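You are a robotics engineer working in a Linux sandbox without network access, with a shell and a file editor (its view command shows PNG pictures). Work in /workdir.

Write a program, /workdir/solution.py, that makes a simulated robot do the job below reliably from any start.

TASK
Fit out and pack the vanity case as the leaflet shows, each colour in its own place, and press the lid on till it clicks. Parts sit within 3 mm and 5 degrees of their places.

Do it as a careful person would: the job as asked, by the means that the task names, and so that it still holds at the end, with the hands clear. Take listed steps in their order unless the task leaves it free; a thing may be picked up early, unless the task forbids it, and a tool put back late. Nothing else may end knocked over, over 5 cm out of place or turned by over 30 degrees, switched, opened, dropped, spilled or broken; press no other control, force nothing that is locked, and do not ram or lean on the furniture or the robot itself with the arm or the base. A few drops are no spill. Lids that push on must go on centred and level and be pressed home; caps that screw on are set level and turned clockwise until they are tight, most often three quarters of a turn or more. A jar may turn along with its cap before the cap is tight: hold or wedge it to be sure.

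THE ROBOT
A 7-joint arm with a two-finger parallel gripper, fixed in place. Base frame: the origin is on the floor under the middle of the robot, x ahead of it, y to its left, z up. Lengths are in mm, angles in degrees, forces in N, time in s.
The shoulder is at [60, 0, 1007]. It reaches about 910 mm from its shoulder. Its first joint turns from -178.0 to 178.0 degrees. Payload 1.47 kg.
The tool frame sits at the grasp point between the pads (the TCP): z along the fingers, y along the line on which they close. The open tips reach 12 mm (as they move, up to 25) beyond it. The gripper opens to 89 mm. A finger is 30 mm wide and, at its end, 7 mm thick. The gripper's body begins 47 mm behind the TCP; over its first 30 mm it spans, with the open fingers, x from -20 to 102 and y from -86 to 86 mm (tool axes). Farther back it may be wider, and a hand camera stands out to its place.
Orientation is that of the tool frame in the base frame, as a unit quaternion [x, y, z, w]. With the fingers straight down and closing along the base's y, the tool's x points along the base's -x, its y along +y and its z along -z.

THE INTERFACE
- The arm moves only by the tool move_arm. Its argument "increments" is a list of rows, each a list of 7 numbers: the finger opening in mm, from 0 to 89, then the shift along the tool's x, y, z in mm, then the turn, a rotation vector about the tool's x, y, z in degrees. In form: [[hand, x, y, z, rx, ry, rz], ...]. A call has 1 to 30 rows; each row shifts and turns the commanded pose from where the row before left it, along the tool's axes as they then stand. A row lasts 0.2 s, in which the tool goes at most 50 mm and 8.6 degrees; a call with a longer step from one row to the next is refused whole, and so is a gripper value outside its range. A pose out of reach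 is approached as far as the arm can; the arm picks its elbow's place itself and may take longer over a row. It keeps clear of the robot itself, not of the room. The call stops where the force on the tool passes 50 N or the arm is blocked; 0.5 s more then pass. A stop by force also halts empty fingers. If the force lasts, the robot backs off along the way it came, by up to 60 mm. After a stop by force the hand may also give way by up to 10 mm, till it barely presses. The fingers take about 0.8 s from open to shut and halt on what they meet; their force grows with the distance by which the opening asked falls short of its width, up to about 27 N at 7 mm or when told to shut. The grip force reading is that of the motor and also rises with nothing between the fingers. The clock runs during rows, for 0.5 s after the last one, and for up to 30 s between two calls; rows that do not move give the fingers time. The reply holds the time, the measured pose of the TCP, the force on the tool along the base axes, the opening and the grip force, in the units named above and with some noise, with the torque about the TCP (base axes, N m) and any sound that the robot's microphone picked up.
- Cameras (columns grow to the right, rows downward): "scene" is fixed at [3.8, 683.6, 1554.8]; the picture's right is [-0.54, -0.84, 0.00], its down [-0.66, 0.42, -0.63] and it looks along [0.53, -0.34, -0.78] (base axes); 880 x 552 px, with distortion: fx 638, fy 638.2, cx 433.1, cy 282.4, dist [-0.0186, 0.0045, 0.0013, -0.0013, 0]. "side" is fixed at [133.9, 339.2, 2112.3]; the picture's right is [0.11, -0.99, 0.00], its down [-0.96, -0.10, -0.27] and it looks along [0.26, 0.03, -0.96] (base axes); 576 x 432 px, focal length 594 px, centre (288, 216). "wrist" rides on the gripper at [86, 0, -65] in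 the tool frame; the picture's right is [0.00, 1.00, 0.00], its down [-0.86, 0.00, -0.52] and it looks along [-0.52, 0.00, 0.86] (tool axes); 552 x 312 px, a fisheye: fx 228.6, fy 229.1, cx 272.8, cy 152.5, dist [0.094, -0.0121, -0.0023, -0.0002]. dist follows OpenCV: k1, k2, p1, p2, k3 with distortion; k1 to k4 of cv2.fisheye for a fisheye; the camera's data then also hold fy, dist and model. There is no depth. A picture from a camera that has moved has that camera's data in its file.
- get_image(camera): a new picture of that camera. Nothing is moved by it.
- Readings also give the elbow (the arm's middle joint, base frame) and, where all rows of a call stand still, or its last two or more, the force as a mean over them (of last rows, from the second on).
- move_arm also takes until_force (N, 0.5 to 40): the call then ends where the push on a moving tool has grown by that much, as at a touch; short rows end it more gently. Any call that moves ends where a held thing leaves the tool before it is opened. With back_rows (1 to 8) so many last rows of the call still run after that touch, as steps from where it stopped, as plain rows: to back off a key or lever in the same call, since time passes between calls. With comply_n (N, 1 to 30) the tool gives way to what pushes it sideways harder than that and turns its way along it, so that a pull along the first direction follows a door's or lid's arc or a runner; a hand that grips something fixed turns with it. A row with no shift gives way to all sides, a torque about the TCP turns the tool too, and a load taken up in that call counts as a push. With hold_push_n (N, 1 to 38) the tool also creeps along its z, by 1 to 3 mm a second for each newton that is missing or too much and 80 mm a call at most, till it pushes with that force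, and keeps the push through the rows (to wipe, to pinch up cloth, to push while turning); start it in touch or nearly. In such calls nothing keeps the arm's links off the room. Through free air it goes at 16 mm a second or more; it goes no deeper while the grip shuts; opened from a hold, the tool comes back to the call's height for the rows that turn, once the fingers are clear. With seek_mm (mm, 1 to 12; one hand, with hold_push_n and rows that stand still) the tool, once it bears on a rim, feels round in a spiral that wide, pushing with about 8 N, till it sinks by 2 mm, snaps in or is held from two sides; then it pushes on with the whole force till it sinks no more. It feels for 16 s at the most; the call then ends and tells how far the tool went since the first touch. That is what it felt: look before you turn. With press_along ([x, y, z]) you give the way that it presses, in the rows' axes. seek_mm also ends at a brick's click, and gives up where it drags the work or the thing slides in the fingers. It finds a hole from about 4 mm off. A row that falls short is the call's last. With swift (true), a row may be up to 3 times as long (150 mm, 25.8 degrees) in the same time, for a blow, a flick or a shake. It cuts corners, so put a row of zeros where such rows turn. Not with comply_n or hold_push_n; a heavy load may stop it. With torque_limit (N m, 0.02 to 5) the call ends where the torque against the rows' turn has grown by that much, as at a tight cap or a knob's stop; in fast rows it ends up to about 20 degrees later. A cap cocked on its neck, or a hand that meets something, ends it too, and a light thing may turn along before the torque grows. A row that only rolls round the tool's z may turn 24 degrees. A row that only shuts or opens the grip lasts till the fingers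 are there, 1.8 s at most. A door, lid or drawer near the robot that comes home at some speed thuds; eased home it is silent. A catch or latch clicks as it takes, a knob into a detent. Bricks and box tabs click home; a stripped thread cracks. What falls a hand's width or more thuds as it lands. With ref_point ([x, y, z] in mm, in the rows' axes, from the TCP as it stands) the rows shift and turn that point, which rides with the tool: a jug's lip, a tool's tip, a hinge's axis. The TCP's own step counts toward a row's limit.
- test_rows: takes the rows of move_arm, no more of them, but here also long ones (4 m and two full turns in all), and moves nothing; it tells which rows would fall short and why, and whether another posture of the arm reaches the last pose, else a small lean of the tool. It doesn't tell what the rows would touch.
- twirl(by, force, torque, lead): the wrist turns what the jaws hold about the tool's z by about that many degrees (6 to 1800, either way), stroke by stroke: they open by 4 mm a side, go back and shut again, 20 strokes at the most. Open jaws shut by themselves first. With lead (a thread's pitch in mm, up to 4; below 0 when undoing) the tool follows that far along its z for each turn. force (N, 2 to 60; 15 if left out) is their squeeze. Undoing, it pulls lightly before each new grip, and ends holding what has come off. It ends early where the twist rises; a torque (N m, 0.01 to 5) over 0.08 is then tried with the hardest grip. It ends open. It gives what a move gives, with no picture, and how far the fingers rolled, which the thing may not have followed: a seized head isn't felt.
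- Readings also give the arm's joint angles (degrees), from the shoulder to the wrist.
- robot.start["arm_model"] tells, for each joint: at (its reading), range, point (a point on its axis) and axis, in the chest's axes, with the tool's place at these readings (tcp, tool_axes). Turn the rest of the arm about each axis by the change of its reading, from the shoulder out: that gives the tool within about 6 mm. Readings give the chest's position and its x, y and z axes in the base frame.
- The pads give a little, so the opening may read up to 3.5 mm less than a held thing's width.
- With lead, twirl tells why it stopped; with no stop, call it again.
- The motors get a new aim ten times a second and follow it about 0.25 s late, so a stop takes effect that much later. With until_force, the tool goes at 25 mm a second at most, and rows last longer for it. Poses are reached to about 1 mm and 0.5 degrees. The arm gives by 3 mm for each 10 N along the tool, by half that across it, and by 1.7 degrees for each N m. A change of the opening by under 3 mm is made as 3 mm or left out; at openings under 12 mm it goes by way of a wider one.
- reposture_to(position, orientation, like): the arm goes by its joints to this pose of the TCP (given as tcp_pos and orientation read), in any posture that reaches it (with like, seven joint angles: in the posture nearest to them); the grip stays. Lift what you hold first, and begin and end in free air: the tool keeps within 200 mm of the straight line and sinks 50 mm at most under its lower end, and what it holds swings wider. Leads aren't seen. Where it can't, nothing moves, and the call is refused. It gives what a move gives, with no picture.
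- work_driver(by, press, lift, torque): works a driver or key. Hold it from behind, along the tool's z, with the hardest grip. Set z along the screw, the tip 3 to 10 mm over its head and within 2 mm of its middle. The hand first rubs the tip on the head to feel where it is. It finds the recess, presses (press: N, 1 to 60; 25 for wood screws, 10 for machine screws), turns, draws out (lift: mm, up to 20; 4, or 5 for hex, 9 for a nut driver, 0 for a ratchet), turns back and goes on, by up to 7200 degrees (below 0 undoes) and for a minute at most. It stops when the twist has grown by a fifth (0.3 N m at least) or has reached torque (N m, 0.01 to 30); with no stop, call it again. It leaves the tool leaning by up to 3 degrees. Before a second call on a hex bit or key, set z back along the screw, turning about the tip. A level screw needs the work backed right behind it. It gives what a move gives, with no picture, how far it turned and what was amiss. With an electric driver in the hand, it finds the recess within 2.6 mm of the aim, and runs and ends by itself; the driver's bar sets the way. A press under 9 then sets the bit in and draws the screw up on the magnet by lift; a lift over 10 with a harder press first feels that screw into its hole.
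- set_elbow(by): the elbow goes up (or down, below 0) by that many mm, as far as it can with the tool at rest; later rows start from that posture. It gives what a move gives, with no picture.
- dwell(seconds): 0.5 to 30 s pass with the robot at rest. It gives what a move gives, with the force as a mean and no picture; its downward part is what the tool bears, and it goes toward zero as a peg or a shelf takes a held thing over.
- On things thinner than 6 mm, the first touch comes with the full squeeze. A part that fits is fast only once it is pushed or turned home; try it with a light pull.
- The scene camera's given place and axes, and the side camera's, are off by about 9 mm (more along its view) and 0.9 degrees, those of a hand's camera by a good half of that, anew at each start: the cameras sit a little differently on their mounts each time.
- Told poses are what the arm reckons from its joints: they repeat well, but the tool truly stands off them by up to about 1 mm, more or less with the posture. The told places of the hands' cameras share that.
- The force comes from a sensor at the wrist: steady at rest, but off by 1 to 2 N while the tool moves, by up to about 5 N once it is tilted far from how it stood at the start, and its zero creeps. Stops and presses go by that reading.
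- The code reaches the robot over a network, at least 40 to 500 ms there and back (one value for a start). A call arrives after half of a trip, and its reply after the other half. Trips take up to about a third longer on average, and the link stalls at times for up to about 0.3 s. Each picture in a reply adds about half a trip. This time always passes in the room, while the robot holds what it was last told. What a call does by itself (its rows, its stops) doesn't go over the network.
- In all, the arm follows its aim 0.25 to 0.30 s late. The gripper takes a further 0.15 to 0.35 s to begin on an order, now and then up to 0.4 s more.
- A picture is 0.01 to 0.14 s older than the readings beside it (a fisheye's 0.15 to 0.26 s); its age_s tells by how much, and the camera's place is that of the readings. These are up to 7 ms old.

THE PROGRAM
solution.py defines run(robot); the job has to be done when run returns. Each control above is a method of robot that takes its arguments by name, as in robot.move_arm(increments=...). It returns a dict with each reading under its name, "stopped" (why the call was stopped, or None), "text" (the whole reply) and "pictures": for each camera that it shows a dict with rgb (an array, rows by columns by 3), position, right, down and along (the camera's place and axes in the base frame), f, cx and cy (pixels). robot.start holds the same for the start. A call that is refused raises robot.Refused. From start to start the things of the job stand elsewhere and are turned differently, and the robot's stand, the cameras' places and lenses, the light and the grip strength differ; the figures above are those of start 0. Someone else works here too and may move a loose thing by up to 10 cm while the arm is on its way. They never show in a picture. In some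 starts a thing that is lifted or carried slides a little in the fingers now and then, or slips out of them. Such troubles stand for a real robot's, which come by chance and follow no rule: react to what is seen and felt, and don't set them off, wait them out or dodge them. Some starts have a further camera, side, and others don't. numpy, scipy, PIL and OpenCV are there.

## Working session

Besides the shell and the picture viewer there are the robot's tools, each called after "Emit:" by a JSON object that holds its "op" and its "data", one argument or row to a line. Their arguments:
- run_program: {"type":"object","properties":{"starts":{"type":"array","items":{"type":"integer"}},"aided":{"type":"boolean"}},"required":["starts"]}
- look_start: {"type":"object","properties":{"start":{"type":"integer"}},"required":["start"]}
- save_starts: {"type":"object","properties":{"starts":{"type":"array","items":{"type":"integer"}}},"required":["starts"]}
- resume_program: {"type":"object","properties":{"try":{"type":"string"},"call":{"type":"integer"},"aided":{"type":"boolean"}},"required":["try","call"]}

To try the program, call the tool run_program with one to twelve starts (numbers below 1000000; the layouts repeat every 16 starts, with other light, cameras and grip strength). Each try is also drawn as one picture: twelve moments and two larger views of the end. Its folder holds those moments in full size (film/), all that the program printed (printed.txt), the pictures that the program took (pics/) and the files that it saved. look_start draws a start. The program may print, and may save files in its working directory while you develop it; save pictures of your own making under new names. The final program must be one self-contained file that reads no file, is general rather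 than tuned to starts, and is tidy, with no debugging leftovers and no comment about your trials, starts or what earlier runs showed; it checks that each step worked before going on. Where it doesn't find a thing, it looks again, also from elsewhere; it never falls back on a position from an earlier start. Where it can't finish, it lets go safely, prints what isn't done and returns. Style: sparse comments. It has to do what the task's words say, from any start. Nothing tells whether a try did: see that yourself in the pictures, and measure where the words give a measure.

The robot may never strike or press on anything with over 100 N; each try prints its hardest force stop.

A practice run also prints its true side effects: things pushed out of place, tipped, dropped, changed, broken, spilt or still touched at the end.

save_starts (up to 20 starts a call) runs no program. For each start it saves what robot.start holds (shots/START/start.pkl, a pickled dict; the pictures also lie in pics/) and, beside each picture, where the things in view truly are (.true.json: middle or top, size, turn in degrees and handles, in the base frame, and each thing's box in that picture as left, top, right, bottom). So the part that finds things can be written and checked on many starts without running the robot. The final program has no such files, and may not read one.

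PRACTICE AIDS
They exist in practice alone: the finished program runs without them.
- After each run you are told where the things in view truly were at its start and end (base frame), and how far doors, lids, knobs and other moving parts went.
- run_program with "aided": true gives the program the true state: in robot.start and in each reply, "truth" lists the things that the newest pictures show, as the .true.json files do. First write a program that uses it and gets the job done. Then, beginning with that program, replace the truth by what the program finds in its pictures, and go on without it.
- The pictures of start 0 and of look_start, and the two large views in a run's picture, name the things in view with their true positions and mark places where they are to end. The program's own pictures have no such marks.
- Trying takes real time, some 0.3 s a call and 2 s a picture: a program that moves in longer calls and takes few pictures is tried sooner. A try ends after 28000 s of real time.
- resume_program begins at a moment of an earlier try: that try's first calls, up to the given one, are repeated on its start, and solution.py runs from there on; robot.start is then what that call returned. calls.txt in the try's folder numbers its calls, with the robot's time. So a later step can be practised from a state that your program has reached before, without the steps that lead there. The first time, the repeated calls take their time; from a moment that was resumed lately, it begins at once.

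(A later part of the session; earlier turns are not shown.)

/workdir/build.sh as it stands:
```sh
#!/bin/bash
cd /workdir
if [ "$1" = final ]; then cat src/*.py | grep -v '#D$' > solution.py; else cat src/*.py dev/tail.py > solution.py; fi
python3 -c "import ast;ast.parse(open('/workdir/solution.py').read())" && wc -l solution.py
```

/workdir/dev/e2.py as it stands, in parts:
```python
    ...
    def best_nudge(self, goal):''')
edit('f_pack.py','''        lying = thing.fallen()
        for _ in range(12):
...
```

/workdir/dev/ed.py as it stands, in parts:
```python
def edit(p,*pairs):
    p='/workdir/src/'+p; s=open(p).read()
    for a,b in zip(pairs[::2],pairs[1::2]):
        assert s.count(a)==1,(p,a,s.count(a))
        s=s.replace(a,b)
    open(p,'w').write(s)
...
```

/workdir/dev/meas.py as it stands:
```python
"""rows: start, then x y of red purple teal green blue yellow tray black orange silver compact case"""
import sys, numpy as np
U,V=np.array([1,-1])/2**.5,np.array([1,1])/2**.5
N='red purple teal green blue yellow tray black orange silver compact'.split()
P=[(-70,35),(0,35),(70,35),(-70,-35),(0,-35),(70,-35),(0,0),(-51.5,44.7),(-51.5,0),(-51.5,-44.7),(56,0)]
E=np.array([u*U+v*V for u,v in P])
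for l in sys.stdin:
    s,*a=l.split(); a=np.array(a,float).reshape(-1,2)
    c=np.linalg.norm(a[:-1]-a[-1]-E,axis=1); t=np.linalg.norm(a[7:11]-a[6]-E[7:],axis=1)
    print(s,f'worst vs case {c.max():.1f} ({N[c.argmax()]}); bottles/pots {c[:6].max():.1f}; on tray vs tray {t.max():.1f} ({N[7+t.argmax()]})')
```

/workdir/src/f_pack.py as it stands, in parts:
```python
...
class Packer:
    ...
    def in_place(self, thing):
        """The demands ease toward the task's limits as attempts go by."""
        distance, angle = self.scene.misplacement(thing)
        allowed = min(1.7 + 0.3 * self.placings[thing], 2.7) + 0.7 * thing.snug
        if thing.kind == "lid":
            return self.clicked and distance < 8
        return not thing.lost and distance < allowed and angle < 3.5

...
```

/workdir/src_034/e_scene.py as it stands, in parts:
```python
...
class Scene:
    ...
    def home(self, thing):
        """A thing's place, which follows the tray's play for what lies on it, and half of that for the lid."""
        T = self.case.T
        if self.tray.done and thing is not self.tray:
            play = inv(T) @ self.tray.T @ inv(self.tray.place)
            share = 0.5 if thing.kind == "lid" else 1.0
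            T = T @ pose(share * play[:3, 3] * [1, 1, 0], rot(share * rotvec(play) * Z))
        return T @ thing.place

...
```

```bash
cd /workdir; cp src_034/* src/; cd dev; cat > e_tmp.py <<'EOF'
from ed import edit
edit('f_pack.py', '''        allowed = min(1.7 + 0.3 * self.placings[thing], 2.7) + 0.7 * thing.snug
''', '''        allowed = min(1.4 + 0.3 * self.placings[thing], 2.6) + 0.9 * thing.snug
''')
edit('e_scene.py', '''"""A thing's place, which follows the tray's play for what lies on it, and half of that for the lid."""''',
 '''"""A thing's place. The compact's follows the tray's play in the case; the lipsticks' and the lid's follow half of it."""''',
 '''share = 0.5 if thing.kind == "lid" else 1.0''', '''share = 1.0 if thing.kind == "compact" else 0.5''')
EOF
python3 e_tmp.py; rm e_tmp.py; cd ..; ./build.sh; diff -r src src_034; awk 'length>140' src/*.py | grep -v "#D" | wc -l; grep -h "in hand\|drift\|inspect\|take\|PRINT" runs/037_start212/notes.txt | sed -n 10,50p
```

```text
2222 solution.py
diff -r src/e_scene.py src_034/e_scene.py
234c234
<         """A thing's place. The compact's follows the tray's play in the case; the lipsticks' and the lid's follow half of it."""
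---
>         """A thing's place, which follows the tray's play for what lies on it, and half of that for the lid."""
238c238
<             share = 1.0 if thing.kind == "compact" else 0.5
---
>             share = 0.5 if thing.kind == "lid" else 1.0
diff -r src/f_pack.py src_034/f_pack.py
126c126
<         allowed = min(1.4 + 0.3 * self.placings[thing], 2.6) + 0.9 * thing.snug
---
>         allowed = min(1.7 + 0.3 * self.placings[thing], 2.7) + 0.7 * thing.snug
0
 243.7 p21  PRINT left short divider: in place
 257.1 p22  take right short divider 2.80 [-0.09 -0.15  1.24] [0.2 0.1 0.2] [-21.  36.  48. 110. -36.  50.  90.]
 308.1 p25  inspect right short divider 0.67 1.29 261 [-0.16 -0.34  0.2 ] [0.4  0.33] err [ 0.7  0.  -0.2] yaw -0 tilt 0
 308.1 p25  PRINT right short divider: in place
 321.3 p26  take red bottle 16.40 [-0.14  0.67 -0.12] [-0.2  0.5  0.1] [ 13.  58.  67.  93. -56.  69. -38.]
 321.3 p27  in hand 0.72 0.72 0.33 65 [ 0.5   0.01 -0.01] [ 0.   -0.05 -0.  ] 16.40 err [1.7 0.2 0.5] yaw -156 tilt 0
 335.4 p28  in hand 0.96 0.96 0.52 64 [0.44 0.08 1.4 ] [-0.15 -1.26 -0.  ] 16.40 err [-0.1 -0.4 -1. ] yaw -157 tilt 1
 347.1 p28  drift red bottle [0.67 0.01 0.  ] [-0.86 -0.02  0.  ]
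 359.8 p30  inspect red bottle 0.62 1.18 147 [1.43 0.19 0.05] [1.45 0.01] err [ 1.5 -1.3 -0.1] yaw -156 tilt 0
 359.8 p30  PRINT red bottle: in place
 371.2 p31  take purple bottle 16.40 [0.4  0.25 0.01] [-0.1  0.5 -0.5] [  5.  46.  56.  99. -43.  60.  35.]
 371.2 p32  in hand 0.65 0.65 0.32 63 [0.16 0.01 0.01] [ 0.   -0.03  0.  ] 16.40 err [ 0.4 -0.7  0.4] yaw 142 tilt 1
 381.2 p33  in hand 0.96 0.96 0.52 63 [ 0.12  0.01 -0.1 ] [ 0.02  0.97 -0.  ] 16.40 err [0.1 0.  0.1] yaw 143 tilt 1
 393.2 p33  drift purple bottle [ 0.38 -0.55  0.  ] [-0.97  0.22  0.  ]
 406.0 p35  inspect purple bottle 0.64 1.15 148 [0.17 0.06 0.04] [0.18 0.01] err [ 1.5 -1.  -0.1] yaw 143 tilt 0
 406.0 p35  PRINT purple bottle: in place
 418.7 p36  take teal bottle 16.10 [-0.85 -0.11 -0.26] [ 0.2  0.5 -0.5] [ 34.  46.  48.  92. -44.  60. 103.]
 418.7 p37  in hand 0.86 0.86 0.43 57 [0.33 0.01 0.07] [ 0.01  0.02 -0.  ] 16.10 err [ 0.7 -0.1  0.2] yaw 82 tilt 0
 430.9 p38  in hand 1.01 1.01 0.57 55 [ 0.28 -0.02  0.05] [0.06 0.83 0.  ] 16.10 err [ 0.6 -0.1  0.3] yaw 82 tilt 1
 444.6 p38  drift teal bottle [ 0.23 -1.26  0.  ] [-0.13  0.93  0.  ]
 457.8 p40  inspect teal bottle 0.66 1.19 148 [1.01 0.59 0.05] [1.17 0.  ] err [ 1.6 -0.3 -0.1] yaw 82 tilt 0
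 457.8 p40  PRINT teal bottle: in place
 472.0 p41  take green pot 39.50 [-0.47 -0.04  0.74] [ 0.   0.2 -0.1] [-12.  21.  68. 135. -30.  39.  65.]
 472.0 p42  in hand 0.96 0.96 0.43 183 [0.32 0.08 0.03] [ 0.02  0.02 -0.  ] 39.50 err [-0.3 -0.5  0.2] yaw -151 tilt 0
 482.2 p43  in hand 1.01 1.01 0.44 200 [-0.45  0.27  0.9 ] [-0.25 -0.71 -0.  ] 39.50 err [-0.1 -1.  -1. ] yaw -152 tilt 1
 495.2 p43  drift green pot [ 0.19 -0.33  0.  ] [-0.16  0.23  0.  ]
 507.9 p45  inspect green pot 0.63 1.15 220 [ 0.91 -0.15  0.07] [0.93 0.01] err [ 0.8 -1.1 -0.3] yaw -152 tilt 0
 507.9 p45  PRINT green pot: in place
 522.7 p46  take blue pot 39.20 [0.1  0.28 0.81] [ 0.1  0.  -0.4] [ 60.  64.  51.  72. -61.  99. -18.]
 522.7 p47  in hand 1.19 1.19 0.73 50 [ 0.3  -0.    0.36] [0.   0.07 0.  ] 39.20 err [ 1.4 -0.1  1.7] yaw -94 tilt 88
 535.5 p48  in hand 0.93 0.93 0.40 48 [0.06 0.04 0.61] [0.02 0.32 0.01] 39.20 err [-0.5 -1.1 -1.9] yaw -63 tilt 1
 545.7 p48  drift blue pot [-0.07 -0.32  0.  ] [-0.    0.17  0.  ]
 578.2 p51  take blue pot 39.50 [-0.17 -0.39 -0.24] [0.2 0.  2.1] [ 47.  24.   5. 112.  -0.  43.  10.]
 578.2 p52  in hand 0.91 0.91 0.36 182 [-0.29  0.06 -0.06] [ 0.01 -0.04 -0.  ] 39.50 err [-0.1 -0.4  0.7] yaw -65 tilt 0
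 588.2 p53  in hand 1.28 1.28 0.63 199 [-1.22  0.21  1.  ] [-0.23 -1.27  0.  ] 39.50 err [ 1.  -1.9 -0.1] yaw -65 tilt 2
 601.3 p53  drift blue pot [ 0.13 -0.22  0.  ] [ 0.2  -0.29  0.  ]
 613.6 p55  inspect blue pot 0.54 1.12 220 [ 1.78 -0.2   0.05] [1.8  0.01] err [ 1.1 -1.3 -0.3] yaw -65 tilt 0
 613.6 p55  PRINT blue pot: in place
 628.0 p56  take yellow pot 39.20 [-0.22  0.48 -0.29] [-0.2  0.  -0.1] [ 58.  17.   5. 123.   0.  40.  26.]
 628.0 p57  in hand 1.10 1.10 0.50 183 [ 0.48  0.08 -0.04] [ 0.02  0.04 -0.  ] 39.20 err [ 0.4 -1.4  0.2] yaw 81 tilt 0
 639.5 p58  in hand 1.30 1.30 0.63 191 [-0.99  0.27 -0.05] [-0.37  0.22 -0.  ] 39.20 err [ 1.3 -0.8 -0.3] yaw 81 tilt 1
```

Emit:
{"op": "run_program", "data": {
  "starts": [217,219,220,221,222,223,224,225,226,227,228,229]
}}

```text
start 217: the program ran to its end; ended at 1267 s after 594 calls; force stops 0; side effects: none; picture: runs/038_start217/film.png
truly, at the start (base frame, mm): long divider middle [549.0, 195.0, 778.0], turned -45.0 degrees; short divider middle [465.0, 222.0, 778.0], turned -45.0 degrees; short divider middle [576.0, 112.0, 778.0], turned -45.0 degrees; red mini polish bottle middle [413.0, 218.0, 785.0], turned 64.0 degrees; purple mini polish bottle middle [477.0, 132.0, 785.0], turned -135.0 degrees; teal mini polish bottle middle [297.0, 295.0, 785.0], turned -176.0 degrees; green travel pot middle [257.0, 482.0, 759.0], turned -134.0 degrees; blue travel pot middle [189.0, 417.0, 759.0], turned 46.0 degrees; yellow travel pot middle [406.0, 346.0, 782.0], turned 10.0 degrees; lift-out tray middle [473.0, 476.0, 775.0], turned -45.0 degrees; black square lipstick middle [614.0, -12.0, 768.0], turned 49.0 degrees; orange square lipstick middle [675.0, -133.0, 750.0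], turned -42.0 degrees; silver square lipstick middle [720.0, 44.0, 768.0], turned 134.0 degrees; bronzer compact middle [533.0, 65.0, 766.0], turned -10.0 degrees; vanity case lid middle [829.0, 119.0, 793.0], turned -45.0 degrees; vanity case work board middle [591.0, 237.0, 755.0], turned -45.0 degrees
truly, at the end (base frame, mm): long divider middle [634.0, 279.0, 783.0], turned -45.0 degrees; short divider middle [609.0, 303.0, 783.0], turned 45.0 degrees; short divider middle [658.0, 254.0, 783.0], turned 45.0 degrees; red mini polish bottle middle [609.0, 352.0, 790.0], turned 82.0 degrees; purple mini polish bottle middle [658.0, 303.0, 790.0], turned 124.0 degrees; teal mini polish bottle middle [707.0, 253.0, 790.0], turned -159.0 degrees; green travel pot middle [559.0, 303.0, 787.0], turned -34.0 degrees; blue travel pot middle [609.0, 253.0, 787.0], turned -103.0 degrees; yellow travel pot middle [658.0, 204.0, 787.0], turned -10.0 degrees; lift-out tray middle [633.0, 279.0, 837.0], turned -45.0 degrees; black square lipstick middle [629.0, 346.0, 834.0], turned -45.0 degrees; orange square lipstick middle [596.0, 315.0, 834.0], turned -45.0 degrees; silver square lipstick middle [565.0, 283.0, 834.0], turned -45.0 degrees; bronzer compact middle [674.0, 239.0, 832.0], turned 147.0 degrees; vanity case lid middle [633.0, 279.0, 863.0], turned -45.0 degrees; vanity case middle [633.0, 279.0, 793.0], turned -45.0 degrees
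purple bottle: it has moved
The case is packed and its lid has clicked home.

start 219: the program ran to its end; ended at 985 s after 506 calls; force stops 0; side effects: none; picture: runs/038_start219/film.png
truly, at the start (base frame, mm): long divider middle [513.0, 301.0, 778.0], turned -45.0 degrees; short divider middle [430.0, 328.0, 778.0], turned -45.0 degrees; short divider middle [540.0, 218.0, 778.0], turned -45.0 degrees; red mini polish bottle middle [415.0, 245.0, 785.0], turned -31.0 degrees; purple mini polish bottle middle [370.0, 487.0, 785.0], turned 120.0 degrees; teal mini polish bottle middle [228.0, 484.0, 785.0], turned 168.0 degrees; green travel pot middle [277.0, 529.0, 782.0], turned -14.0 degrees; blue travel pot middle [392.0, 305.0, 782.0], turned 169.0 degrees; yellow travel pot middle [316.0, 419.0, 782.0], turned -96.0 degrees; lift-out tray middle [438.0, 582.0, 775.0], turned -45.0 degrees; black square lipstick middle [690.0, -28.0, 768.0], turned -49.0 degrees; orange square lipstick middle [467.0, 216.0, 768.0], turned 51.0 degrees; silver square lipstick middle [518.0, 111.0, 750.0], turned 134.0 degrees; bronzer compact middle [656.0, 136.0, 766.0], turned -4.0 degrees; vanity case lid middle [852.0, 177.0, 793.0], turned 128.0 degrees; vanity case middle [598.0, 386.0, 793.0], turned -45.0 degrees
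truly, at the end (base frame, mm): long divider middle [598.0, 385.0, 783.0], turned -45.0 degrees; short divider middle [574.0, 410.0, 783.0], turned -135.0 degrees; short divider middle [623.0, 360.0, 783.0], turned 45.0 degrees; red mini polish bottle middle [573.0, 459.0, 790.0], turned -11.0 degrees; purple mini polish bottle middle [622.0, 409.0, 790.0], turned 136.0 degrees; teal mini polish bottle middle [672.0, 360.0, 790.0], turned 157.0 degrees; green travel pot middle [524.0, 410.0, 787.0], turned -134.0 degrees; blue travel pot middle [574.0, 360.0, 787.0], turned 165.0 degrees; yellow travel pot middle [624.0, 311.0, 787.0], turned -34.0 degrees; lift-out tray middle [598.0, 385.0, 837.0], turned -45.0 degrees; black square lipstick middle [594.0, 454.0, 834.0], turned -45.0 degrees; orange square lipstick middle [562.0, 423.0, 834.0], turned -45.0 degrees; silver square lipstick middle [531.0, 390.0, 834.0], turned -45.0 degrees; bronzer compact middle [639.0, 345.0, 832.0], turned 26.0 degrees; vanity case lid middle [598.0, 385.0, 863.0], turned 135.0 degrees; vanity case middle [598.0, 385.0, 793.0], turned -45.0 degrees
The case is packed and its lid has clicked home.

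start 220: the program ran to its end; ended at 1169 s after 504 calls; force stops 0; side effects: none; picture: runs/038_start220/film.png
truly, at the start (base frame, mm): long divider middle [584.0, 230.0, 778.0], turned -45.0 degrees; short divider middle [501.0, 257.0, 778.0], turned -45.0 degrees; short divider middle [611.0, 147.0, 778.0], turned -45.0 degrees; red mini polish bottle middle [463.0, 206.0, 785.0], turned 116.0 degrees; purple mini polish bottle middle [471.0, 393.0, 785.0], turned -85.0 degrees; teal mini polish bottle middle [359.0, 458.0, 785.0], turned 6.0 degrees; green travel pot middle [399.0, 404.0, 782.0], turned 55.0 degrees; blue travel pot middle [301.0, 421.0, 782.0], turned -45.0 degrees; yellow travel pot middle [357.0, 313.0, 782.0], turned -90.0 degrees; lift-out tray middle [494.0, 534.0, 775.0], turned -50.0 degrees; black square lipstick middle [618.0, 51.0, 768.0], turned 165.0 degrees; orange square lipstick middle [853.0, -15.0, 768.0], turned -19.0 degrees; silver square lipstick middle [706.0, 14.0, 768.0], turned 87.0 degrees; bronzer compact middle [531.0, 106.0, 760.0], turned 119.0 degrees; vanity case lid middle [865.0, 155.0, 793.0], turned -45.0 degrees
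truly, at the end (base frame, mm): long divider middle [668.0, 315.0, 783.0], turned -45.0 degrees; short divider middle [643.0, 340.0, 783.0], turned 45.0 degrees; short divider middle [692.0, 290.0, 783.0], turned 45.0 degrees; red mini polish bottle middle [643.0, 388.0, 790.0], turned 130.0 degrees; purple mini polish bottle middle [693.0, 339.0, 790.0], turned -63.0 degrees; teal mini polish bottle middle [743.0, 289.0, 790.0], turned 23.0 degrees; green travel pot middle [593.0, 341.0, 787.0], turned 164.0 degrees; blue travel pot middle [644.0, 290.0, 787.0], turned -113.0 degrees; yellow travel pot middle [691.0, 241.0, 787.0], turned 5.0 degrees; lift-out tray middle [668.0, 315.0, 837.0], turned -45.0 degrees; black square lipstick middle [661.0, 382.0, 834.0], turned -45.0 degrees; orange square lipstick middle [631.0, 350.0, 834.0], turned -45.0 degrees; silver square lipstick middle [599.0, 319.0, 834.0], turned -45.0 degrees; bronzer compact middle [708.0, 277.0, 832.0], turned -109.0 degrees; vanity case lid middle [668.0, 315.0, 863.0], turned -45.0 degrees; vanity case middle [668.0, 315.0, 793.0], turned -45.0 degrees
tray: the fingers did not close on it as planned
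The case is packed and its lid has clicked home.

start 221: the program ran to its end; ended at 1093 s after 528 calls; force stops 0; side effects: none; picture: runs/038_start221/film.png
truly, at the start (base frame, mm): long divider middle [407.0, 195.0, 778.0], turned -45.0 degrees; short divider middle [324.0, 222.0, 778.0], turned -45.0 degrees; short divider middle [434.0, 112.0, 778.0], turned -45.0 degrees; red mini polish bottle middle [201.0, 280.0, 785.0], turned 137.0 degrees; purple mini polish bottle middle [291.0, 355.0, 785.0], turned -11.0 degrees; teal mini polish bottle middle [190.0, 359.0, 785.0], turned -54.0 degrees; green travel pot middle [267.0, 191.0, 782.0], turned -128.0 degrees; blue travel pot middle [60.0, 431.0, 759.0], turned -125.0 degrees; yellow travel pot middle [246.0, 392.0, 782.0], turned 44.0 degrees; lift-out tray middle [332.0, 476.0, 775.0], turned -45.0 degrees; black square lipstick middle [424.0, 14.0, 766.0], turned 62.0 degrees; orange square lipstick middle [337.0, 136.0, 768.0], turned -139.0 degrees; silver square lipstick middle [581.0, 109.0, 768.0], turned 35.0 degrees; bronzer compact middle [615.0, -74.0, 766.0], turned 88.0 degrees; vanity case lid middle [743.0, 5.0, 792.0], turned 133.0 degrees; vanity case middle [492.0, 280.0, 793.0], turned -45.0 degrees
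truly, at the end (base frame, mm): long divider middle [491.0, 279.0, 783.0], turned -45.0 degrees; short divider middle [466.0, 304.0, 783.0], turned 45.0 degrees; short divider middle [515.0, 255.0, 783.0], turned 45.0 degrees; red mini polish bottle middle [467.0, 354.0, 790.0], turned 99.0 degrees; purple mini polish bottle middle [517.0, 303.0, 790.0], turned -47.0 degrees; teal mini polish bottle middle [565.0, 254.0, 790.0], turned -57.0 degrees; green travel pot middle [417.0, 304.0, 787.0], turned -176.0 degrees; blue travel pot middle [467.0, 254.0, 787.0], turned 178.0 degrees; yellow travel pot middle [516.0, 206.0, 787.0], turned 43.0 degrees; lift-out tray middle [491.0, 280.0, 837.0], turned -45.0 degrees; black square lipstick middle [485.0, 347.0, 834.0], turned -45.0 degrees; orange square lipstick middle [453.0, 316.0, 834.0], turned -45.0 degrees; silver square lipstick middle [423.0, 284.0, 834.0], turned -45.0 degrees; bronzer compact middle [530.0, 242.0, 832.0], turned 155.0 degrees; vanity case lid middle [491.0, 280.0, 863.0], turned 135.0 degrees; vanity case middle [491.0, 280.0, 793.0], turned -45.0 degrees
blue pot: the arm stopped: stopped in row 8: the held thing left the tool; the commanded pose is now the measured one
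The case is packed and its lid has clicked home.

start 222: the program ran to its end; ended at 1184 s after 510 calls; force stops 0; side effects: none; picture: runs/038_start222/film.png
truly, at the start (base frame, mm): long divider middle [407.0, 266.0, 778.0], turned -45.0 degrees; short divider middle [324.0, 293.0, 778.0], turned -45.0 degrees; short divider middle [434.0, 182.0, 778.0], turned -45.0 degrees; red mini polish bottle middle [345.0, 502.0, 785.0], turned 3.0 degrees; purple mini polish bottle middle [419.0, 527.0, 785.0], turned 108.0 degrees; teal mini polish bottle middle [178.0, 510.0, 785.0], turned -45.0 degrees; green travel pot middle [339.0, 405.0, 782.0], turned 123.0 degrees; blue travel pot middle [158.0, 376.0, 782.0], turned -156.0 degrees; yellow travel pot middle [252.0, 283.0, 782.0], turned 145.0 degrees; lift-out tray middle [272.0, 620.0, 775.0], turned 40.0 degrees; black square lipstick middle [454.0, 69.0, 768.0], turned -105.0 degrees; orange square lipstick middle [576.0, 193.0, 768.0], turned 88.0 degrees; silver square lipstick middle [669.0, 280.0, 768.0], turned -93.0 degrees; bronzer compact middle [657.0, 25.0, 766.0], turned -133.0 degrees; vanity case lid middle [777.0, 142.0, 789.0], turned 47.0 degrees; vanity case middle [492.0, 351.0, 793.0], turned -45.0 degrees
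truly, at the end (base frame, mm): long divider middle [492.0, 350.0, 783.0], turned -45.0 degrees; short divider middle [468.0, 375.0, 783.0], turned -135.0 degrees; short divider middle [517.0, 324.0, 783.0], turned 45.0 degrees; red mini polish bottle middle [467.0, 423.0, 790.0], turned -5.0 degrees; purple mini polish bottle middle [517.0, 373.0, 790.0], turned 5.0 degrees; teal mini polish bottle middle [567.0, 325.0, 790.0], turned -62.0 degrees; green travel pot middle [416.0, 374.0, 787.0], turned 137.0 degrees; blue travel pot middle [467.0, 326.0, 787.0], turned -166.0 degrees; yellow travel pot middle [516.0, 275.0, 787.0], turned 146.0 degrees; lift-out tray middle [493.0, 350.0, 837.0], turned -45.0 degrees; black square lipstick middle [486.0, 419.0, 834.0], turned -45.0 degrees; orange square lipstick middle [456.0, 386.0, 834.0], turned -45.0 degrees; silver square lipstick middle [424.0, 356.0, 834.0], turned -46.0 degrees; bronzer compact middle [533.0, 311.0, 832.0], turned 170.0 degrees; vanity case lid middle [492.0, 350.0, 863.0], turned -45.0 degrees; vanity case middle [492.0, 350.0, 793.0], turned -45.0 degrees
left short divider: it has slid in the fingers
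right short divider: the arm stopped: stopped in row 6: the held thing left the tool; the commanded pose is now the measured one
The case is packed and its lid has clicked home.

start 223: the program ran to its end; ended at 1417 s after 654 calls; force stops 0; side effects: none; picture: runs/038_start223/film.png
truly, at the start (base frame, mm): long divider middle [549.0, 336.0, 778.0], turned -45.0 degrees; short divider middle [465.0, 363.0, 778.0], turned -45.0 degrees; short divider middle [576.0, 253.0, 778.0], turned -45.0 degrees; red mini polish bottle middle [369.0, 531.0, 785.0], turned -45.0 degrees; purple mini polish bottle middle [450.0, 476.0, 785.0], turned -39.0 degrees; teal mini polish bottle middle [329.0, 463.0, 785.0], turned 7.0 degrees; green travel pot middle [412.0, 332.0, 782.0], turned -152.0 degrees; blue travel pot middle [366.0, 399.0, 782.0], turned 137.0 degrees; yellow travel pot middle [209.0, 581.0, 759.0], turned 47.0 degrees; lift-out tray middle [446.0, 653.0, 775.0], turned 147.0 degrees; black square lipstick middle [496.0, 250.0, 768.0], turned 88.0 degrees; orange square lipstick middle [647.0, 112.0, 768.0], turned -70.0 degrees; silver square lipstick middle [573.0, 163.0, 768.0], turned 118.0 degrees; bronzer compact middle [785.0, 36.0, 760.0], turned 12.0 degrees; vanity case lid middle [791.0, 225.0, 793.0], turned -50.0 degrees
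truly, at the end (base frame, mm): long divider middle [634.0, 420.0, 783.0], turned -45.0 degrees; short divider middle [609.0, 444.0, 783.0], turned 45.0 degrees; short divider middle [658.0, 395.0, 783.0], turned 45.0 degrees; red mini polish bottle middle [610.0, 495.0, 790.0], turned 38.0 degrees; purple mini polish bottle middle [658.0, 444.0, 790.0], turned 1.0 degrees; teal mini polish bottle middle [707.0, 394.0, 790.0], turned 48.0 degrees; green travel pot middle [560.0, 444.0, 787.0], turned -167.0 degrees; blue travel pot middle [608.0, 395.0, 787.0], turned 165.0 degrees; yellow travel pot middle [659.0, 346.0, 787.0], turned -159.0 degrees; lift-out tray middle [634.0, 420.0, 837.0], turned -45.0 degrees; black square lipstick middle [630.0, 488.0, 834.0], turned -45.0 degrees; orange square lipstick middle [597.0, 456.0, 834.0], turned -45.0 degrees; silver square lipstick middle [567.0, 424.0, 834.0], turned -45.0 degrees; bronzer compact middle [673.0, 380.0, 832.0], turned 42.0 degrees; vanity case lid middle [634.0, 420.0, 863.0], turned -45.0 degrees; vanity case middle [634.0, 420.0, 793.0], turned -45.0 degrees
right short divider: it has slid in the fingers
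yellow pot: the arm stopped: stopped in row 9: the held thing left the tool; the commanded pose is now the measured one
yellow pot: the arm stopped: stopped in row 5: the force on the tool changed by as much as was asked; the commanded pose now lies on the row's line, as far along as the tool got
yellow pot: the arm stopped: stopped in row 5: the force on the tool changed by as much as was asked; the commanded pose now lies on the row's line, as far along as the tool got
The case is packed and its lid has clicked home.

start 224: the program ran to its end; ended at 930 s after 481 calls; force stops 0; side effects: none; picture: runs/038_start224/film.png
truly, at the start (base frame, mm): long divider middle [549.0, 336.0, 778.0], turned -45.0 degrees; short divider middle [465.0, 363.0, 778.0], turned -45.0 degrees; short divider middle [576.0, 253.0, 778.0], turned -45.0 degrees; red mini polish bottle middle [344.0, 457.0, 785.0], turned -35.0 degrees; purple mini polish bottle middle [301.0, 584.0, 785.0], turned 46.0 degrees; teal mini polish bottle middle [366.0, 559.0, 785.0], turned 15.0 degrees; green travel pot middle [465.0, 283.0, 782.0], turned -152.0 degrees; blue travel pot middle [235.0, 503.0, 782.0], turned 58.0 degrees; yellow travel pot middle [402.0, 337.0, 782.0], turned 87.0 degrees; lift-out tray middle [473.0, 617.0, 775.0], turned -45.0 degrees; black square lipstick middle [648.0, 131.0, 768.0], turned -47.0 degrees; orange square lipstick middle [688.0, 210.0, 768.0], turned 3.0 degrees; silver square lipstick middle [582.0, 109.0, 750.0], turned -61.0 degrees; bronzer compact middle [742.0, 56.0, 766.0], turned 39.0 degrees; vanity case lid middle [829.0, 261.0, 793.0], turned -45.0 degrees; vanity case work board middle [591.0, 379.0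, 755.0], turned -45.0 degrees
truly, at the end (base frame, mm): long divider middle [633.0, 420.0, 783.0], turned -45.0 degrees; short divider middle [608.0, 445.0, 783.0], turned 45.0 degrees; short divider middle [658.0, 396.0, 783.0], turned 45.0 degrees; red mini polish bottle middle [607.0, 494.0, 790.0], turned 56.0 degrees; purple mini polish bottle middle [659.0, 445.0, 790.0], turned 72.0 degrees; teal mini polish bottle middle [708.0, 396.0, 790.0], turned 55.0 degrees; green travel pot middle [558.0, 445.0, 787.0], turned -22.0 degrees; blue travel pot middle [609.0, 396.0, 787.0], turned 115.0 degrees; yellow travel pot middle [658.0, 346.0, 787.0], turned 131.0 degrees; lift-out tray middle [633.0, 420.0, 837.0], turned -45.0 degrees; black square lipstick middle [627.0, 488.0, 834.0], turned -44.0 degrees; orange square lipstick middle [597.0, 455.0, 834.0], turned -45.0 degrees; silver square lipstick middle [564.0, 424.0, 834.0], turned -45.0 degrees; bronzer compact middle [672.0, 380.0, 832.0], turned 112.0 degrees; vanity case lid middle [633.0, 421.0, 863.0], turned -45.0 degrees; vanity case middle [633.0, 421.0, 793.0], turned -45.0 degrees
The case is packed and its lid has clicked home.

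start 225: the program ran to its end; ended at 991 s after 487 calls; force stops 0; side effects: none; picture: runs/038_start225/film.png
truly, at the start (base frame, mm): long divider middle [513.0, 301.0, 778.0], turned -45.0 degrees; short divider middle [430.0, 328.0, 778.0], turned -45.0 degrees; short divider middle [540.0, 218.0, 778.0], turned -45.0 degrees; red mini polish bottle middle [313.0, 480.0, 785.0], turned 38.0 degrees; purple mini polish bottle middle [406.0, 423.0, 785.0], turned 133.0 degrees; teal mini polish bottle middle [266.0, 554.0, 785.0], turned 176.0 degrees; green travel pot middle [330.0, 393.0, 782.0], turned -45.0 degrees; blue travel pot middle [214.0, 481.0, 782.0], turned -15.0 degrees; yellow travel pot middle [280.0, 443.0, 782.0], turned -45.0 degrees; lift-out tray middle [438.0, 582.0, 775.0], turned -45.0 degrees; black square lipstick middle [428.0, 257.0, 768.0], turned 149.0 degrees; orange square lipstick middle [657.0, 206.0, 768.0], turned -43.0 degrees; silver square lipstick middle [602.0, 83.0, 768.0], turned 35.0 degrees; bronzer compact middle [780.0, 28.0, 759.0], turned 52.0 degrees; vanity case lid middle [794.0, 226.0, 793.0], turned -45.0 degrees
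truly, at the end (base frame, mm): long divider middle [598.0, 385.0, 783.0], turned -45.0 degrees; short divider middle [573.0, 410.0, 783.0], turned 45.0 degrees; short divider middle [622.0, 360.0, 783.0], turned 45.0 degrees; red mini polish bottle middle [573.0, 459.0, 790.0], turned 22.0 degrees; purple mini polish bottle middle [622.0, 410.0, 790.0], turned 124.0 degrees; teal mini polish bottle middle [673.0, 360.0, 790.0], turned 169.0 degrees; green travel pot middle [524.0, 410.0, 787.0], turned -89.0 degrees; blue travel pot middle [573.0, 361.0, 787.0], turned 18.0 degrees; yellow travel pot middle [623.0, 311.0, 787.0], turned -100.0 degrees; lift-out tray middle [598.0, 385.0, 837.0], turned -45.0 degrees; black square lipstick middle [594.0, 453.0, 834.0], turned -45.0 degrees; orange square lipstick middle [562.0, 422.0, 834.0], turned -45.0 degrees; silver square lipstick middle [530.0, 391.0, 834.0], turned -45.0 degrees; bronzer compact middle [639.0, 347.0, 832.0], turned 69.0 degrees; vanity case lid middle [598.0, 385.0, 863.0], turned -45.0 degrees; vanity case middle [598.0, 385.0, 793.0], turned -45.0 degrees
compact: the fingers did not close on it as planned
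The case is packed and its lid has clicked home.

start 226: the program ran to its end; ended at 1036 s after 479 calls; force stops 0; side effects: none; picture: runs/038_start226/film.png
truly, at the start (base frame, mm): long divider middle [584.0, 160.0, 778.0], turned -45.0 degrees; short divider middle [501.0, 187.0, 778.0], turned -45.0 degrees; short divider middle [611.0, 76.0, 778.0], turned -45.0 degrees; red mini polish bottle middle [397.0, 215.0, 785.0], turned 128.0 degrees; purple mini polish bottle middle [304.0, 261.0, 767.0], turned -49.0 degrees; teal mini polish bottle middle [436.0, 178.0, 785.0], turned 147.0 degrees; green travel pot middle [489.0, 141.0, 782.0], turned 114.0 degrees; blue travel pot middle [363.0, 408.0, 782.0], turned 165.0 degrees; yellow travel pot middle [459.0, 323.0, 782.0], turned 65.0 degrees; lift-out tray middle [509.0, 440.0, 775.0], turned -45.0 degrees; black square lipstick middle [692.0, -84.0, 768.0], turned -100.0 degrees; orange square lipstick middle [734.0, 24.0, 768.0], turned 13.0 degrees; silver square lipstick middle [571.0, -26.0, 750.0], turned 130.0 degrees; bronzer compact middle [793.0, -131.0, 766.0], turned 87.0 degrees; vanity case lid middle [865.0, 84.0, 793.0], turned -45.0 degrees
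truly, at the end (base frame, mm): long divider middle [668.0, 243.0, 783.0], turned -45.0 degrees; short divider middle [644.0, 268.0, 783.0], turned 45.0 degrees; short divider middle [693.0, 219.0, 783.0], turned 45.0 degrees; red mini polish bottle middle [644.0, 317.0, 790.0], turned 177.0 degrees; purple mini polish bottle middle [694.0, 268.0, 790.0], turned -16.0 degrees; teal mini polish bottle middle [743.0, 218.0, 790.0], turned 81.0 degrees; green travel pot middle [594.0, 268.0, 787.0], turned 66.0 degrees; blue travel pot middle [645.0, 219.0, 787.0], turned 90.0 degrees; yellow travel pot middle [694.0, 169.0, 787.0], turned 57.0 degrees; lift-out tray middle [669.0, 244.0, 837.0], turned -45.0 degrees; black square lipstick middle [663.0, 312.0, 834.0], turned -44.0 degrees; orange square lipstick middle [632.0, 279.0, 834.0], turned -45.0 degrees; silver square lipstick middle [601.0, 248.0, 834.0], turned -45.0 degrees; bronzer compact middle [709.0, 203.0, 832.0], turned 75.0 degrees; vanity case lid middle [669.0, 244.0, 863.0], turned -45.0 degrees; vanity case middle [669.0, 244.0, 793.0], turned -45.0 degrees
The case is packed and its lid has clicked home.

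start 227: the program ran to its end; ended at 1049 s after 545 calls; force stops 0; side effects: none; picture: runs/038_start227/film.png
truly, at the start (base frame, mm): long divider middle [513.0, 230.0, 778.0], turned -45.0 degrees; short divider middle [430.0, 257.0, 778.0], turned -45.0 degrees; short divider middle [540.0, 147.0, 778.0], turned -45.0 degrees; red mini polish bottle middle [380.0, 262.0, 785.0], turned 143.0 degrees; purple mini polish bottle middle [330.0, 347.0, 785.0], turned 34.0 degrees; teal mini polish bottle middle [284.0, 474.0, 785.0], turned -45.0 degrees; green travel pot middle [345.0, 451.0, 782.0], turned 62.0 degrees; blue travel pot middle [176.0, 473.0, 760.0], turned -132.0 degrees; yellow travel pot middle [284.0, 313.0, 782.0], turned -67.0 degrees; lift-out tray middle [438.0, 511.0, 775.0], turned -45.0 degrees; black square lipstick middle [684.0, -75.0, 768.0], turned 168.0 degrees; orange square lipstick middle [541.0, 59.0, 768.0], turned -127.0 degrees; silver square lipstick middle [409.0, 192.0, 768.0], turned -73.0 degrees; bronzer compact middle [773.0, -42.0, 761.0], turned -56.0 degrees; vanity case lid middle [794.0, 155.0, 793.0], turned -45.0 degrees; vanity case work board middle [556.0, 273.0, 755.0], turned -45.0 degrees
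truly, at the end (base frame, mm): long divider middle [598.0, 314.0, 783.0], turned -45.0 degrees; short divider middle [573.0, 338.0, 783.0], turned 45.0 degrees; short divider middle [622.0, 289.0, 783.0], turned 45.0 degrees; red mini polish bottle middle [573.0, 389.0, 790.0], turned 157.0 degrees; purple mini polish bottle middle [622.0, 340.0, 790.0], turned -44.0 degrees; teal mini polish bottle middle [672.0, 289.0, 790.0], turned -70.0 degrees; green travel pot middle [523.0, 338.0, 787.0], turned 148.0 degrees; blue travel pot middle [573.0, 290.0, 787.0], turned -121.0 degrees; yellow travel pot middle [623.0, 241.0, 787.0], turned -167.0 degrees; lift-out tray middle [598.0, 314.0, 837.0], turned -45.0 degrees; black square lipstick middle [592.0, 382.0, 834.0], turned -45.0 degrees; orange square lipstick middle [561.0, 350.0, 834.0], turned -45.0 degrees; silver square lipstick middle [531.0, 319.0, 834.0], turned -45.0 degrees; bronzer compact middle [637.0, 273.0, 832.0], turned -160.0 degrees; vanity case lid middle [598.0, 314.0, 863.0], turned -45.0 degrees; vanity case middle [598.0, 314.0, 793.0], turned -45.0 degrees
red bottle: it has moved
The case is packed and its lid has clicked home.

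start 228: the program ran to its end; ended at 963 s after 468 calls; force stops 0; side effects: none; picture: runs/038_start228/film.png
truly, at the start (base frame, mm): long divider middle [513.0, 301.0, 778.0], turned -45.0 degrees; short divider middle [430.0, 328.0, 778.0], turned -45.0 degrees; short divider middle [540.0, 218.0, 778.0], turned -45.0 degrees; red mini polish bottle middle [345.0, 522.0, 785.0], turned -73.0 degrees; purple mini polish bottle middle [422.0, 443.0, 785.0], turned -101.0 degrees; teal mini polish bottle middle [280.0, 568.0, 785.0], turned -89.0 degrees; green travel pot middle [298.0, 365.0, 782.0], turned 165.0 degrees; blue travel pot middle [168.0, 537.0, 759.0], turned -137.0 degrees; yellow travel pot middle [280.0, 443.0, 782.0], turned -45.0 degrees; lift-out tray middle [438.0, 582.0, 775.0], turned -45.0 degrees; black square lipstick middle [442.0, 272.0, 768.0], turned -47.0 degrees; orange square lipstick middle [519.0, 146.0, 768.0], turned -172.0 degrees; silver square lipstick middle [713.0, 154.0, 768.0], turned 140.0 degrees; bronzer compact middle [651.0, -14.0, 760.0], turned 176.0 degrees; vanity case lid middle [794.0, 225.0, 793.0], turned -45.0 degrees; vanity case middle [598.0, 386.0, 793.0], turned -45.0 degrees
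truly, at the end (base frame, mm): long divider middle [598.0, 385.0, 783.0], turned -45.0 degrees; short divider middle [573.0, 410.0, 783.0], turned -135.0 degrees; short divider middle [622.0, 360.0, 783.0], turned 45.0 degrees; red mini polish bottle middle [572.0, 459.0, 790.0], turned 169.0 degrees; teal mini polish bottle middle [672.0, 360.0, 790.0], turned -97.0 degrees; green travel pot middle [524.0, 410.0, 787.0], turned -172.0 degrees; blue travel pot middle [572.0, 360.0, 787.0], turned -150.0 degrees; yellow travel pot middle [623.0, 311.0, 787.0], turned -46.0 degrees; lift-out tray middle [598.0, 385.0, 837.0], turned -45.0 degrees; black square lipstick middle [593.0, 453.0, 834.0], turned -45.0 degrees; orange square lipstick middle [560.0, 422.0, 834.0], turned -45.0 degrees; silver square lipstick middle [529.0, 390.0, 834.0], turned -45.0 degrees; bronzer compact middle [639.0, 345.0, 832.0], turned 59.0 degrees; vanity case lid middle [598.0, 385.0, 863.0], turned -45.0 degrees; vanity case middle [598.0, 385.0, 793.0], turned -45.0 degrees; vanity case work board middle [556.0, 344.0, 755.0], turned -45.0 degrees
The case is packed and its lid has clicked home.

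start 229: the program ran to its end; ended at 1158 s after 507 calls; force stops 0; side effects: none; picture: runs/038_start229/film.png
truly, at the start (base frame, mm): long divider middle [443.0, 160.0, 778.0], turned -45.0 degrees; short divider middle [359.0, 187.0, 778.0], turned -45.0 degrees; short divider middle [470.0, 76.0, 778.0], turned -45.0 degrees; red mini polish bottle middle [293.0, 184.0, 785.0], turned 39.0 degrees; purple mini polish bottle middle [357.0, 97.0, 785.0], turned 31.0 degrees; teal mini polish bottle middle [298.0, 337.0, 785.0], turned 38.0 degrees; green travel pot middle [259.0, 252.0, 782.0], turned -45.0 degrees; blue travel pot middle [332.0, 266.0, 782.0], turned 127.0 degrees; yellow travel pot middle [209.0, 301.0, 782.0], turned -45.0 degrees; lift-out tray middle [367.0, 440.0, 775.0], turned -45.0 degrees; black square lipstick middle [481.0, -42.0, 766.0], turned 61.0 degrees; orange square lipstick middle [612.0, 25.0, 768.0], turned -43.0 degrees; silver square lipstick middle [554.0, -62.0, 768.0], turned 74.0 degrees; bronzer compact middle [594.0, -144.0, 766.0], turned -68.0 degrees; vanity case lid middle [762.0, 41.0, 793.0], turned -37.0 degrees; vanity case work board middle [485.0, 202.0, 755.0], turned -45.0 degrees
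truly, at the end (base frame, mm): long divider middle [527.0, 245.0, 783.0], turned -45.0 degrees; short divider middle [502.0, 270.0, 783.0], turned 45.0 degrees; short divider middle [551.0, 220.0, 783.0], turned 45.0 degrees; red mini polish bottle middle [502.0, 320.0, 790.0], turned 37.0 degrees; purple mini polish bottle middle [552.0, 269.0, 790.0], turned 80.0 degrees; teal mini polish bottle middle [600.0, 221.0, 790.0], turned -54.0 degrees; green travel pot middle [453.0, 270.0, 787.0], turned 12.0 degrees; blue travel pot middle [503.0, 220.0, 787.0], turned 116.0 degrees; yellow travel pot middle [552.0, 170.0, 787.0], turned -78.0 degrees; lift-out tray middle [527.0, 245.0, 837.0], turned -45.0 degrees; black square lipstick middle [522.0, 314.0, 834.0], turned -45.0 degrees; orange square lipstick middle [491.0, 283.0, 834.0], turned -45.0 degrees; silver square lipstick middle [458.0, 251.0, 834.0], turned -46.0 degrees; bronzer compact middle [567.0, 207.0, 832.0], turned -93.0 degrees; vanity case lid middle [527.0, 245.0, 863.0], turned -45.0 degrees; vanity case middle [527.0, 245.0, 793.0], turned -45.0 degrees
compact: the fingers did not close on it as planned
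The case is packed and its lid has clicked home.
```

```bash
cd /workdir; python3 dev/meas.py <<'EOF'
217 609 352 658 303 707 253 559 303 609 253 658 204 633 279 629 346 596 315 565 283 674 239 633 279
219 573 459 622 409 672 360 524 410 574 360 624 311 598 385 594 454 562 423 531 390 639 345 598 385
220 643 388 693 339 743 289 593 341 644 290 691 241 668 315 661 382 631 350 599 319 708 277 668 315
221 467 354 517 303 565 254 417 304 467 254 516 206 491 280 485 347 453 316 423 284 530 242 491 280
222 467 423 517 373 567 325 416 374 467 326 516 275 493 350 486 419 456 386 424 356 533 311 492 350
223 610 495 658 444 707 394 560 444 608 395 659 346 634 420 630 488 597 456 567 424 673 380 634 420
224 607 494 659 445 708 396 558 445 609 396 658 346 633 420 627 488 597 455 564 424 672 380 633 421
225 573 459 622 410 673 360 524 410 573 361 623 311 598 385 594 453 562 422 530 391 639 347 598 385
226 644 317 694 268 743 218 594 268 645 219 694 169 669 244 663 312 632 279 601 248 709 203 669 244
227 573 389 622 340 672 289 523 338 573 290 623 241 598 314 592 382 561 350 531 319 637 273 598 314
228 572 459 622.7 409.7 672 360 524 410 572 360 623 311 598 385 593 453 560 422 529 390 639 345 598 385
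229 502 320 552 269 600 221 453 270 503 220 552 170 527 245 522 314 491 283 458 251 567 207 527 245
EOF
grep "purple" runs/038_start228/notes.txt; for s in runs/038_*; do echo $s $(grep -c "inspect" $s/notes.txt) $(grep "inspect lid" $s/notes.txt | tail -1 | cut -c1-100); done; grep -n "yellow pot\|REPLY" runs/038_start223/notes.txt | cut -c1-220
```

```text
217 worst vs case 1.5 (compact); bottles/pots 1.5; on tray vs tray 1.5 (compact)
219 worst vs case 1.6 (orange); bottles/pots 1.3; on tray vs tray 1.6 (orange)
220 worst vs case 2.4 (black); bottles/pots 1.8; on tray vs tray 2.4 (black)
221 worst vs case 2.2 (purple); bottles/pots 2.2; on tray vs tray 1.7 (compact)
222 worst vs case 1.9 (green); bottles/pots 1.9; on tray vs tray 2.4 (black)
223 worst vs case 1.8 (teal); bottles/pots 1.8; on tray vs tray 1.3 (silver)
224 worst vs case 2.5 (orange); bottles/pots 1.8; on tray vs tray 1.5 (orange)
225 worst vs case 2.1 (compact); bottles/pots 0.8; on tray vs tray 2.1 (compact)
226 worst vs case 1.5 (orange); bottles/pots 1.3; on tray vs tray 1.5 (orange)
227 worst vs case 1.5 (compact); bottles/pots 1.5; on tray vs tray 1.5 (compact)
228 worst vs case 1.7 (orange); bottles/pots 1.3; on tray vs tray 1.7 (orange)
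229 worst vs case 1.6 (compact); bottles/pots 1.5; on tray vs tray 1.6 (compact)
  45.5 p10  locate purple bottle [1.3  1.3  0.17] 
 347.0 p31  recheck purple bottle 1.15 0.61 129 0.56 
 353.7 p31  take purple bottle 16.40 [-0.1  -0.02 -0.15] [0.2 0.1 0. ] [ 10.  41.  49. 101. -36.  55. 102.]
 386.2 p35  inspect purple bottle 0.59 1.08 175 [ 0.11 -0.18  0.04] [0.22 0.02] 
 386.2 p35  PRINT purple bottle: in place
 639.6 p63  audit purple bottle 1.06 0.13 [ 0.21 -0.13  0.  ]
runs/038_start217 18 1262.0 p124 inspect lid 0.67 1.24 1176 [-0.2 0.11 0.73] [0.79 0.26]
runs/038_start219 19 981.0 p104 inspect lid 0.69 1.26 1172 [-0.79 -1.6 0.72] [1.89 0.12]
runs/038_start220 18 1163.5 p104 inspect lid 0.63 1.20 1164 [ 0.52 -0.59 1.16] [1.49 0.39]
runs/038_start221 18 1089.0 p110 inspect lid 0.62 1.18 1191 [0.36 0.23 0.66] [0.82 0.12]
runs/038_start222 18 1178.9 p104 inspect lid 0.70 1.30 1169 [ 0.13 -0.97 0.99] [1.39 0.22]
runs/038_start223 21 1411.8 p134 inspect lid 0.65 1.21 1157 [-0.08 0.25 1.12] [1.15 0.1 ]
runs/038_start224 17 926.3 p99 inspect lid 0.69 1.28 1177 [-0.36 -0.11 0.4 ] [0.5 0.21]
runs/038_start225 18 986.8 p103 inspect lid 0.69 1.27 1180 [-0.28 -1.38 0.76] [1.6 0.03]
runs/038_start226 17 1031.3 p100 inspect lid 0.65 1.24 1154 [-0.2 -0.6 0.64] [0.94 0.53]
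runs/038_start227 19 1045.3 p113 inspect lid 0.67 1.27 1163 [-0.24 0.25 0.41] [0.59 0.18]
runs/038_start228 15 958.4 p98 inspect lid 0.63 1.19 1149 [-0.34 0.02 0.89] [0.92 0.22]
runs/038_start229 20 1152.7 p108 inspect lid 0.67 1.24 1168 [ 0.78 -1.8 0.49] [2.04 0.14]
10:  59.3 p10  locate yellow pot [1.42 1.4  0.14] 
135: 641.8 p56  recheck yellow pot 1.39 0.68 196 1.54 
136: 650.3 p56  take yellow pot 39.20 [-0.12 -0.26 -0.05] [-0.8  0.6  1. ] [ 67.  69.  44.  55. -60.  99. -30.]
141: 689.1 p60  locate yellow pot [1.12] 
143: 694.9 p61  recheck yellow pot 1.28 0.60 154 0.64 
144: 702.3 p61  take yellow pot 39.20 [-0.37  0.57 -0.73] [ 0.1 -0.1  2.9] [ 25.  40.  46. 101. -34.  53.  86.]
146: 702.3 p62  REPLY stopped in row 9: the held thing left the tool; the commanded pose is now the measured one None 0.00 [310.4 517.8 836.3] False
147: 706.9 p62  PRINT yellow pot: the arm stopped: stopped in row 9: the held thing left the tool; the commanded pose is now the measured one
148: 719.0 p64  locate yellow pot [1.16 1.15 1.15] 
150: 727.9 p65  recheck yellow pot 1.12 0.53 155 0.25 
151: 735.4 p65  take yellow pot 39.70 [-0.23  0.38  0.35] [0.2 0.4 1.4] [ 15.  46.  59. 103. -46.  57. -22.]
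158: 774.4 p69  inspect yellow pot 0.51 1.11 229 [2.31 0.64 0.08] [2.4  0.01] 
160: 786.1 p69  PRINT yellow pot: the arm stopped: stopped in row 5: the force on the tool changed by as much as was asked; the commanded pose now lies on the row's line, as far along as the tool got
161: 796.4 p71  locate yellow pot [1.16] 
163: 802.8 p73  inspect yellow pot 0.52 1.11 227 [2.35 0.62 0.09] [2.43 0.01] 
165: 814.3 p73  PRINT yellow pot: the arm stopped: stopped in row 5: the force on the tool changed by as much as was asked; the commanded pose now lies on the row's line, as far along as the tool got
166: 824.8 p75  locate yellow pot [1.15] 
168: 831.1 p77  inspect yellow pot 0.51 1.10 223 [2.41 0.64 0.11] [2.5  0.01] 
170: 847.5 p77  take yellow pot 40.00 [-0.26  0.31 -0.2 ] [0.3 0.3 0.5] [ 24.  56.  11.  58. -10.  67. 124.]
174: 868.2 p80  inspect yellow pot 0.50 1.06 223 [0.96 0.73 0.09] [1.21 0.01] 
175: 868.2 p80  PRINT yellow pot: in place
185: 878.1 p83  audit yellow pot 1.19 0.45 [ 0.96  0.29 -0.  ]
304:1382.7 p132 REPLY None snap 12.00 [629.6 419.2 906.7] False
```

```bash
cd /workdir; rm -rf src_038; cp -r src src_038; ./build.sh final; cp solution.py final_038.py; ./build.sh; df -h /workdir | tail -1
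```

```text
2142 solution.py
2222 solution.py
/dev/vda        252G  9.1G   73G  12% /
```

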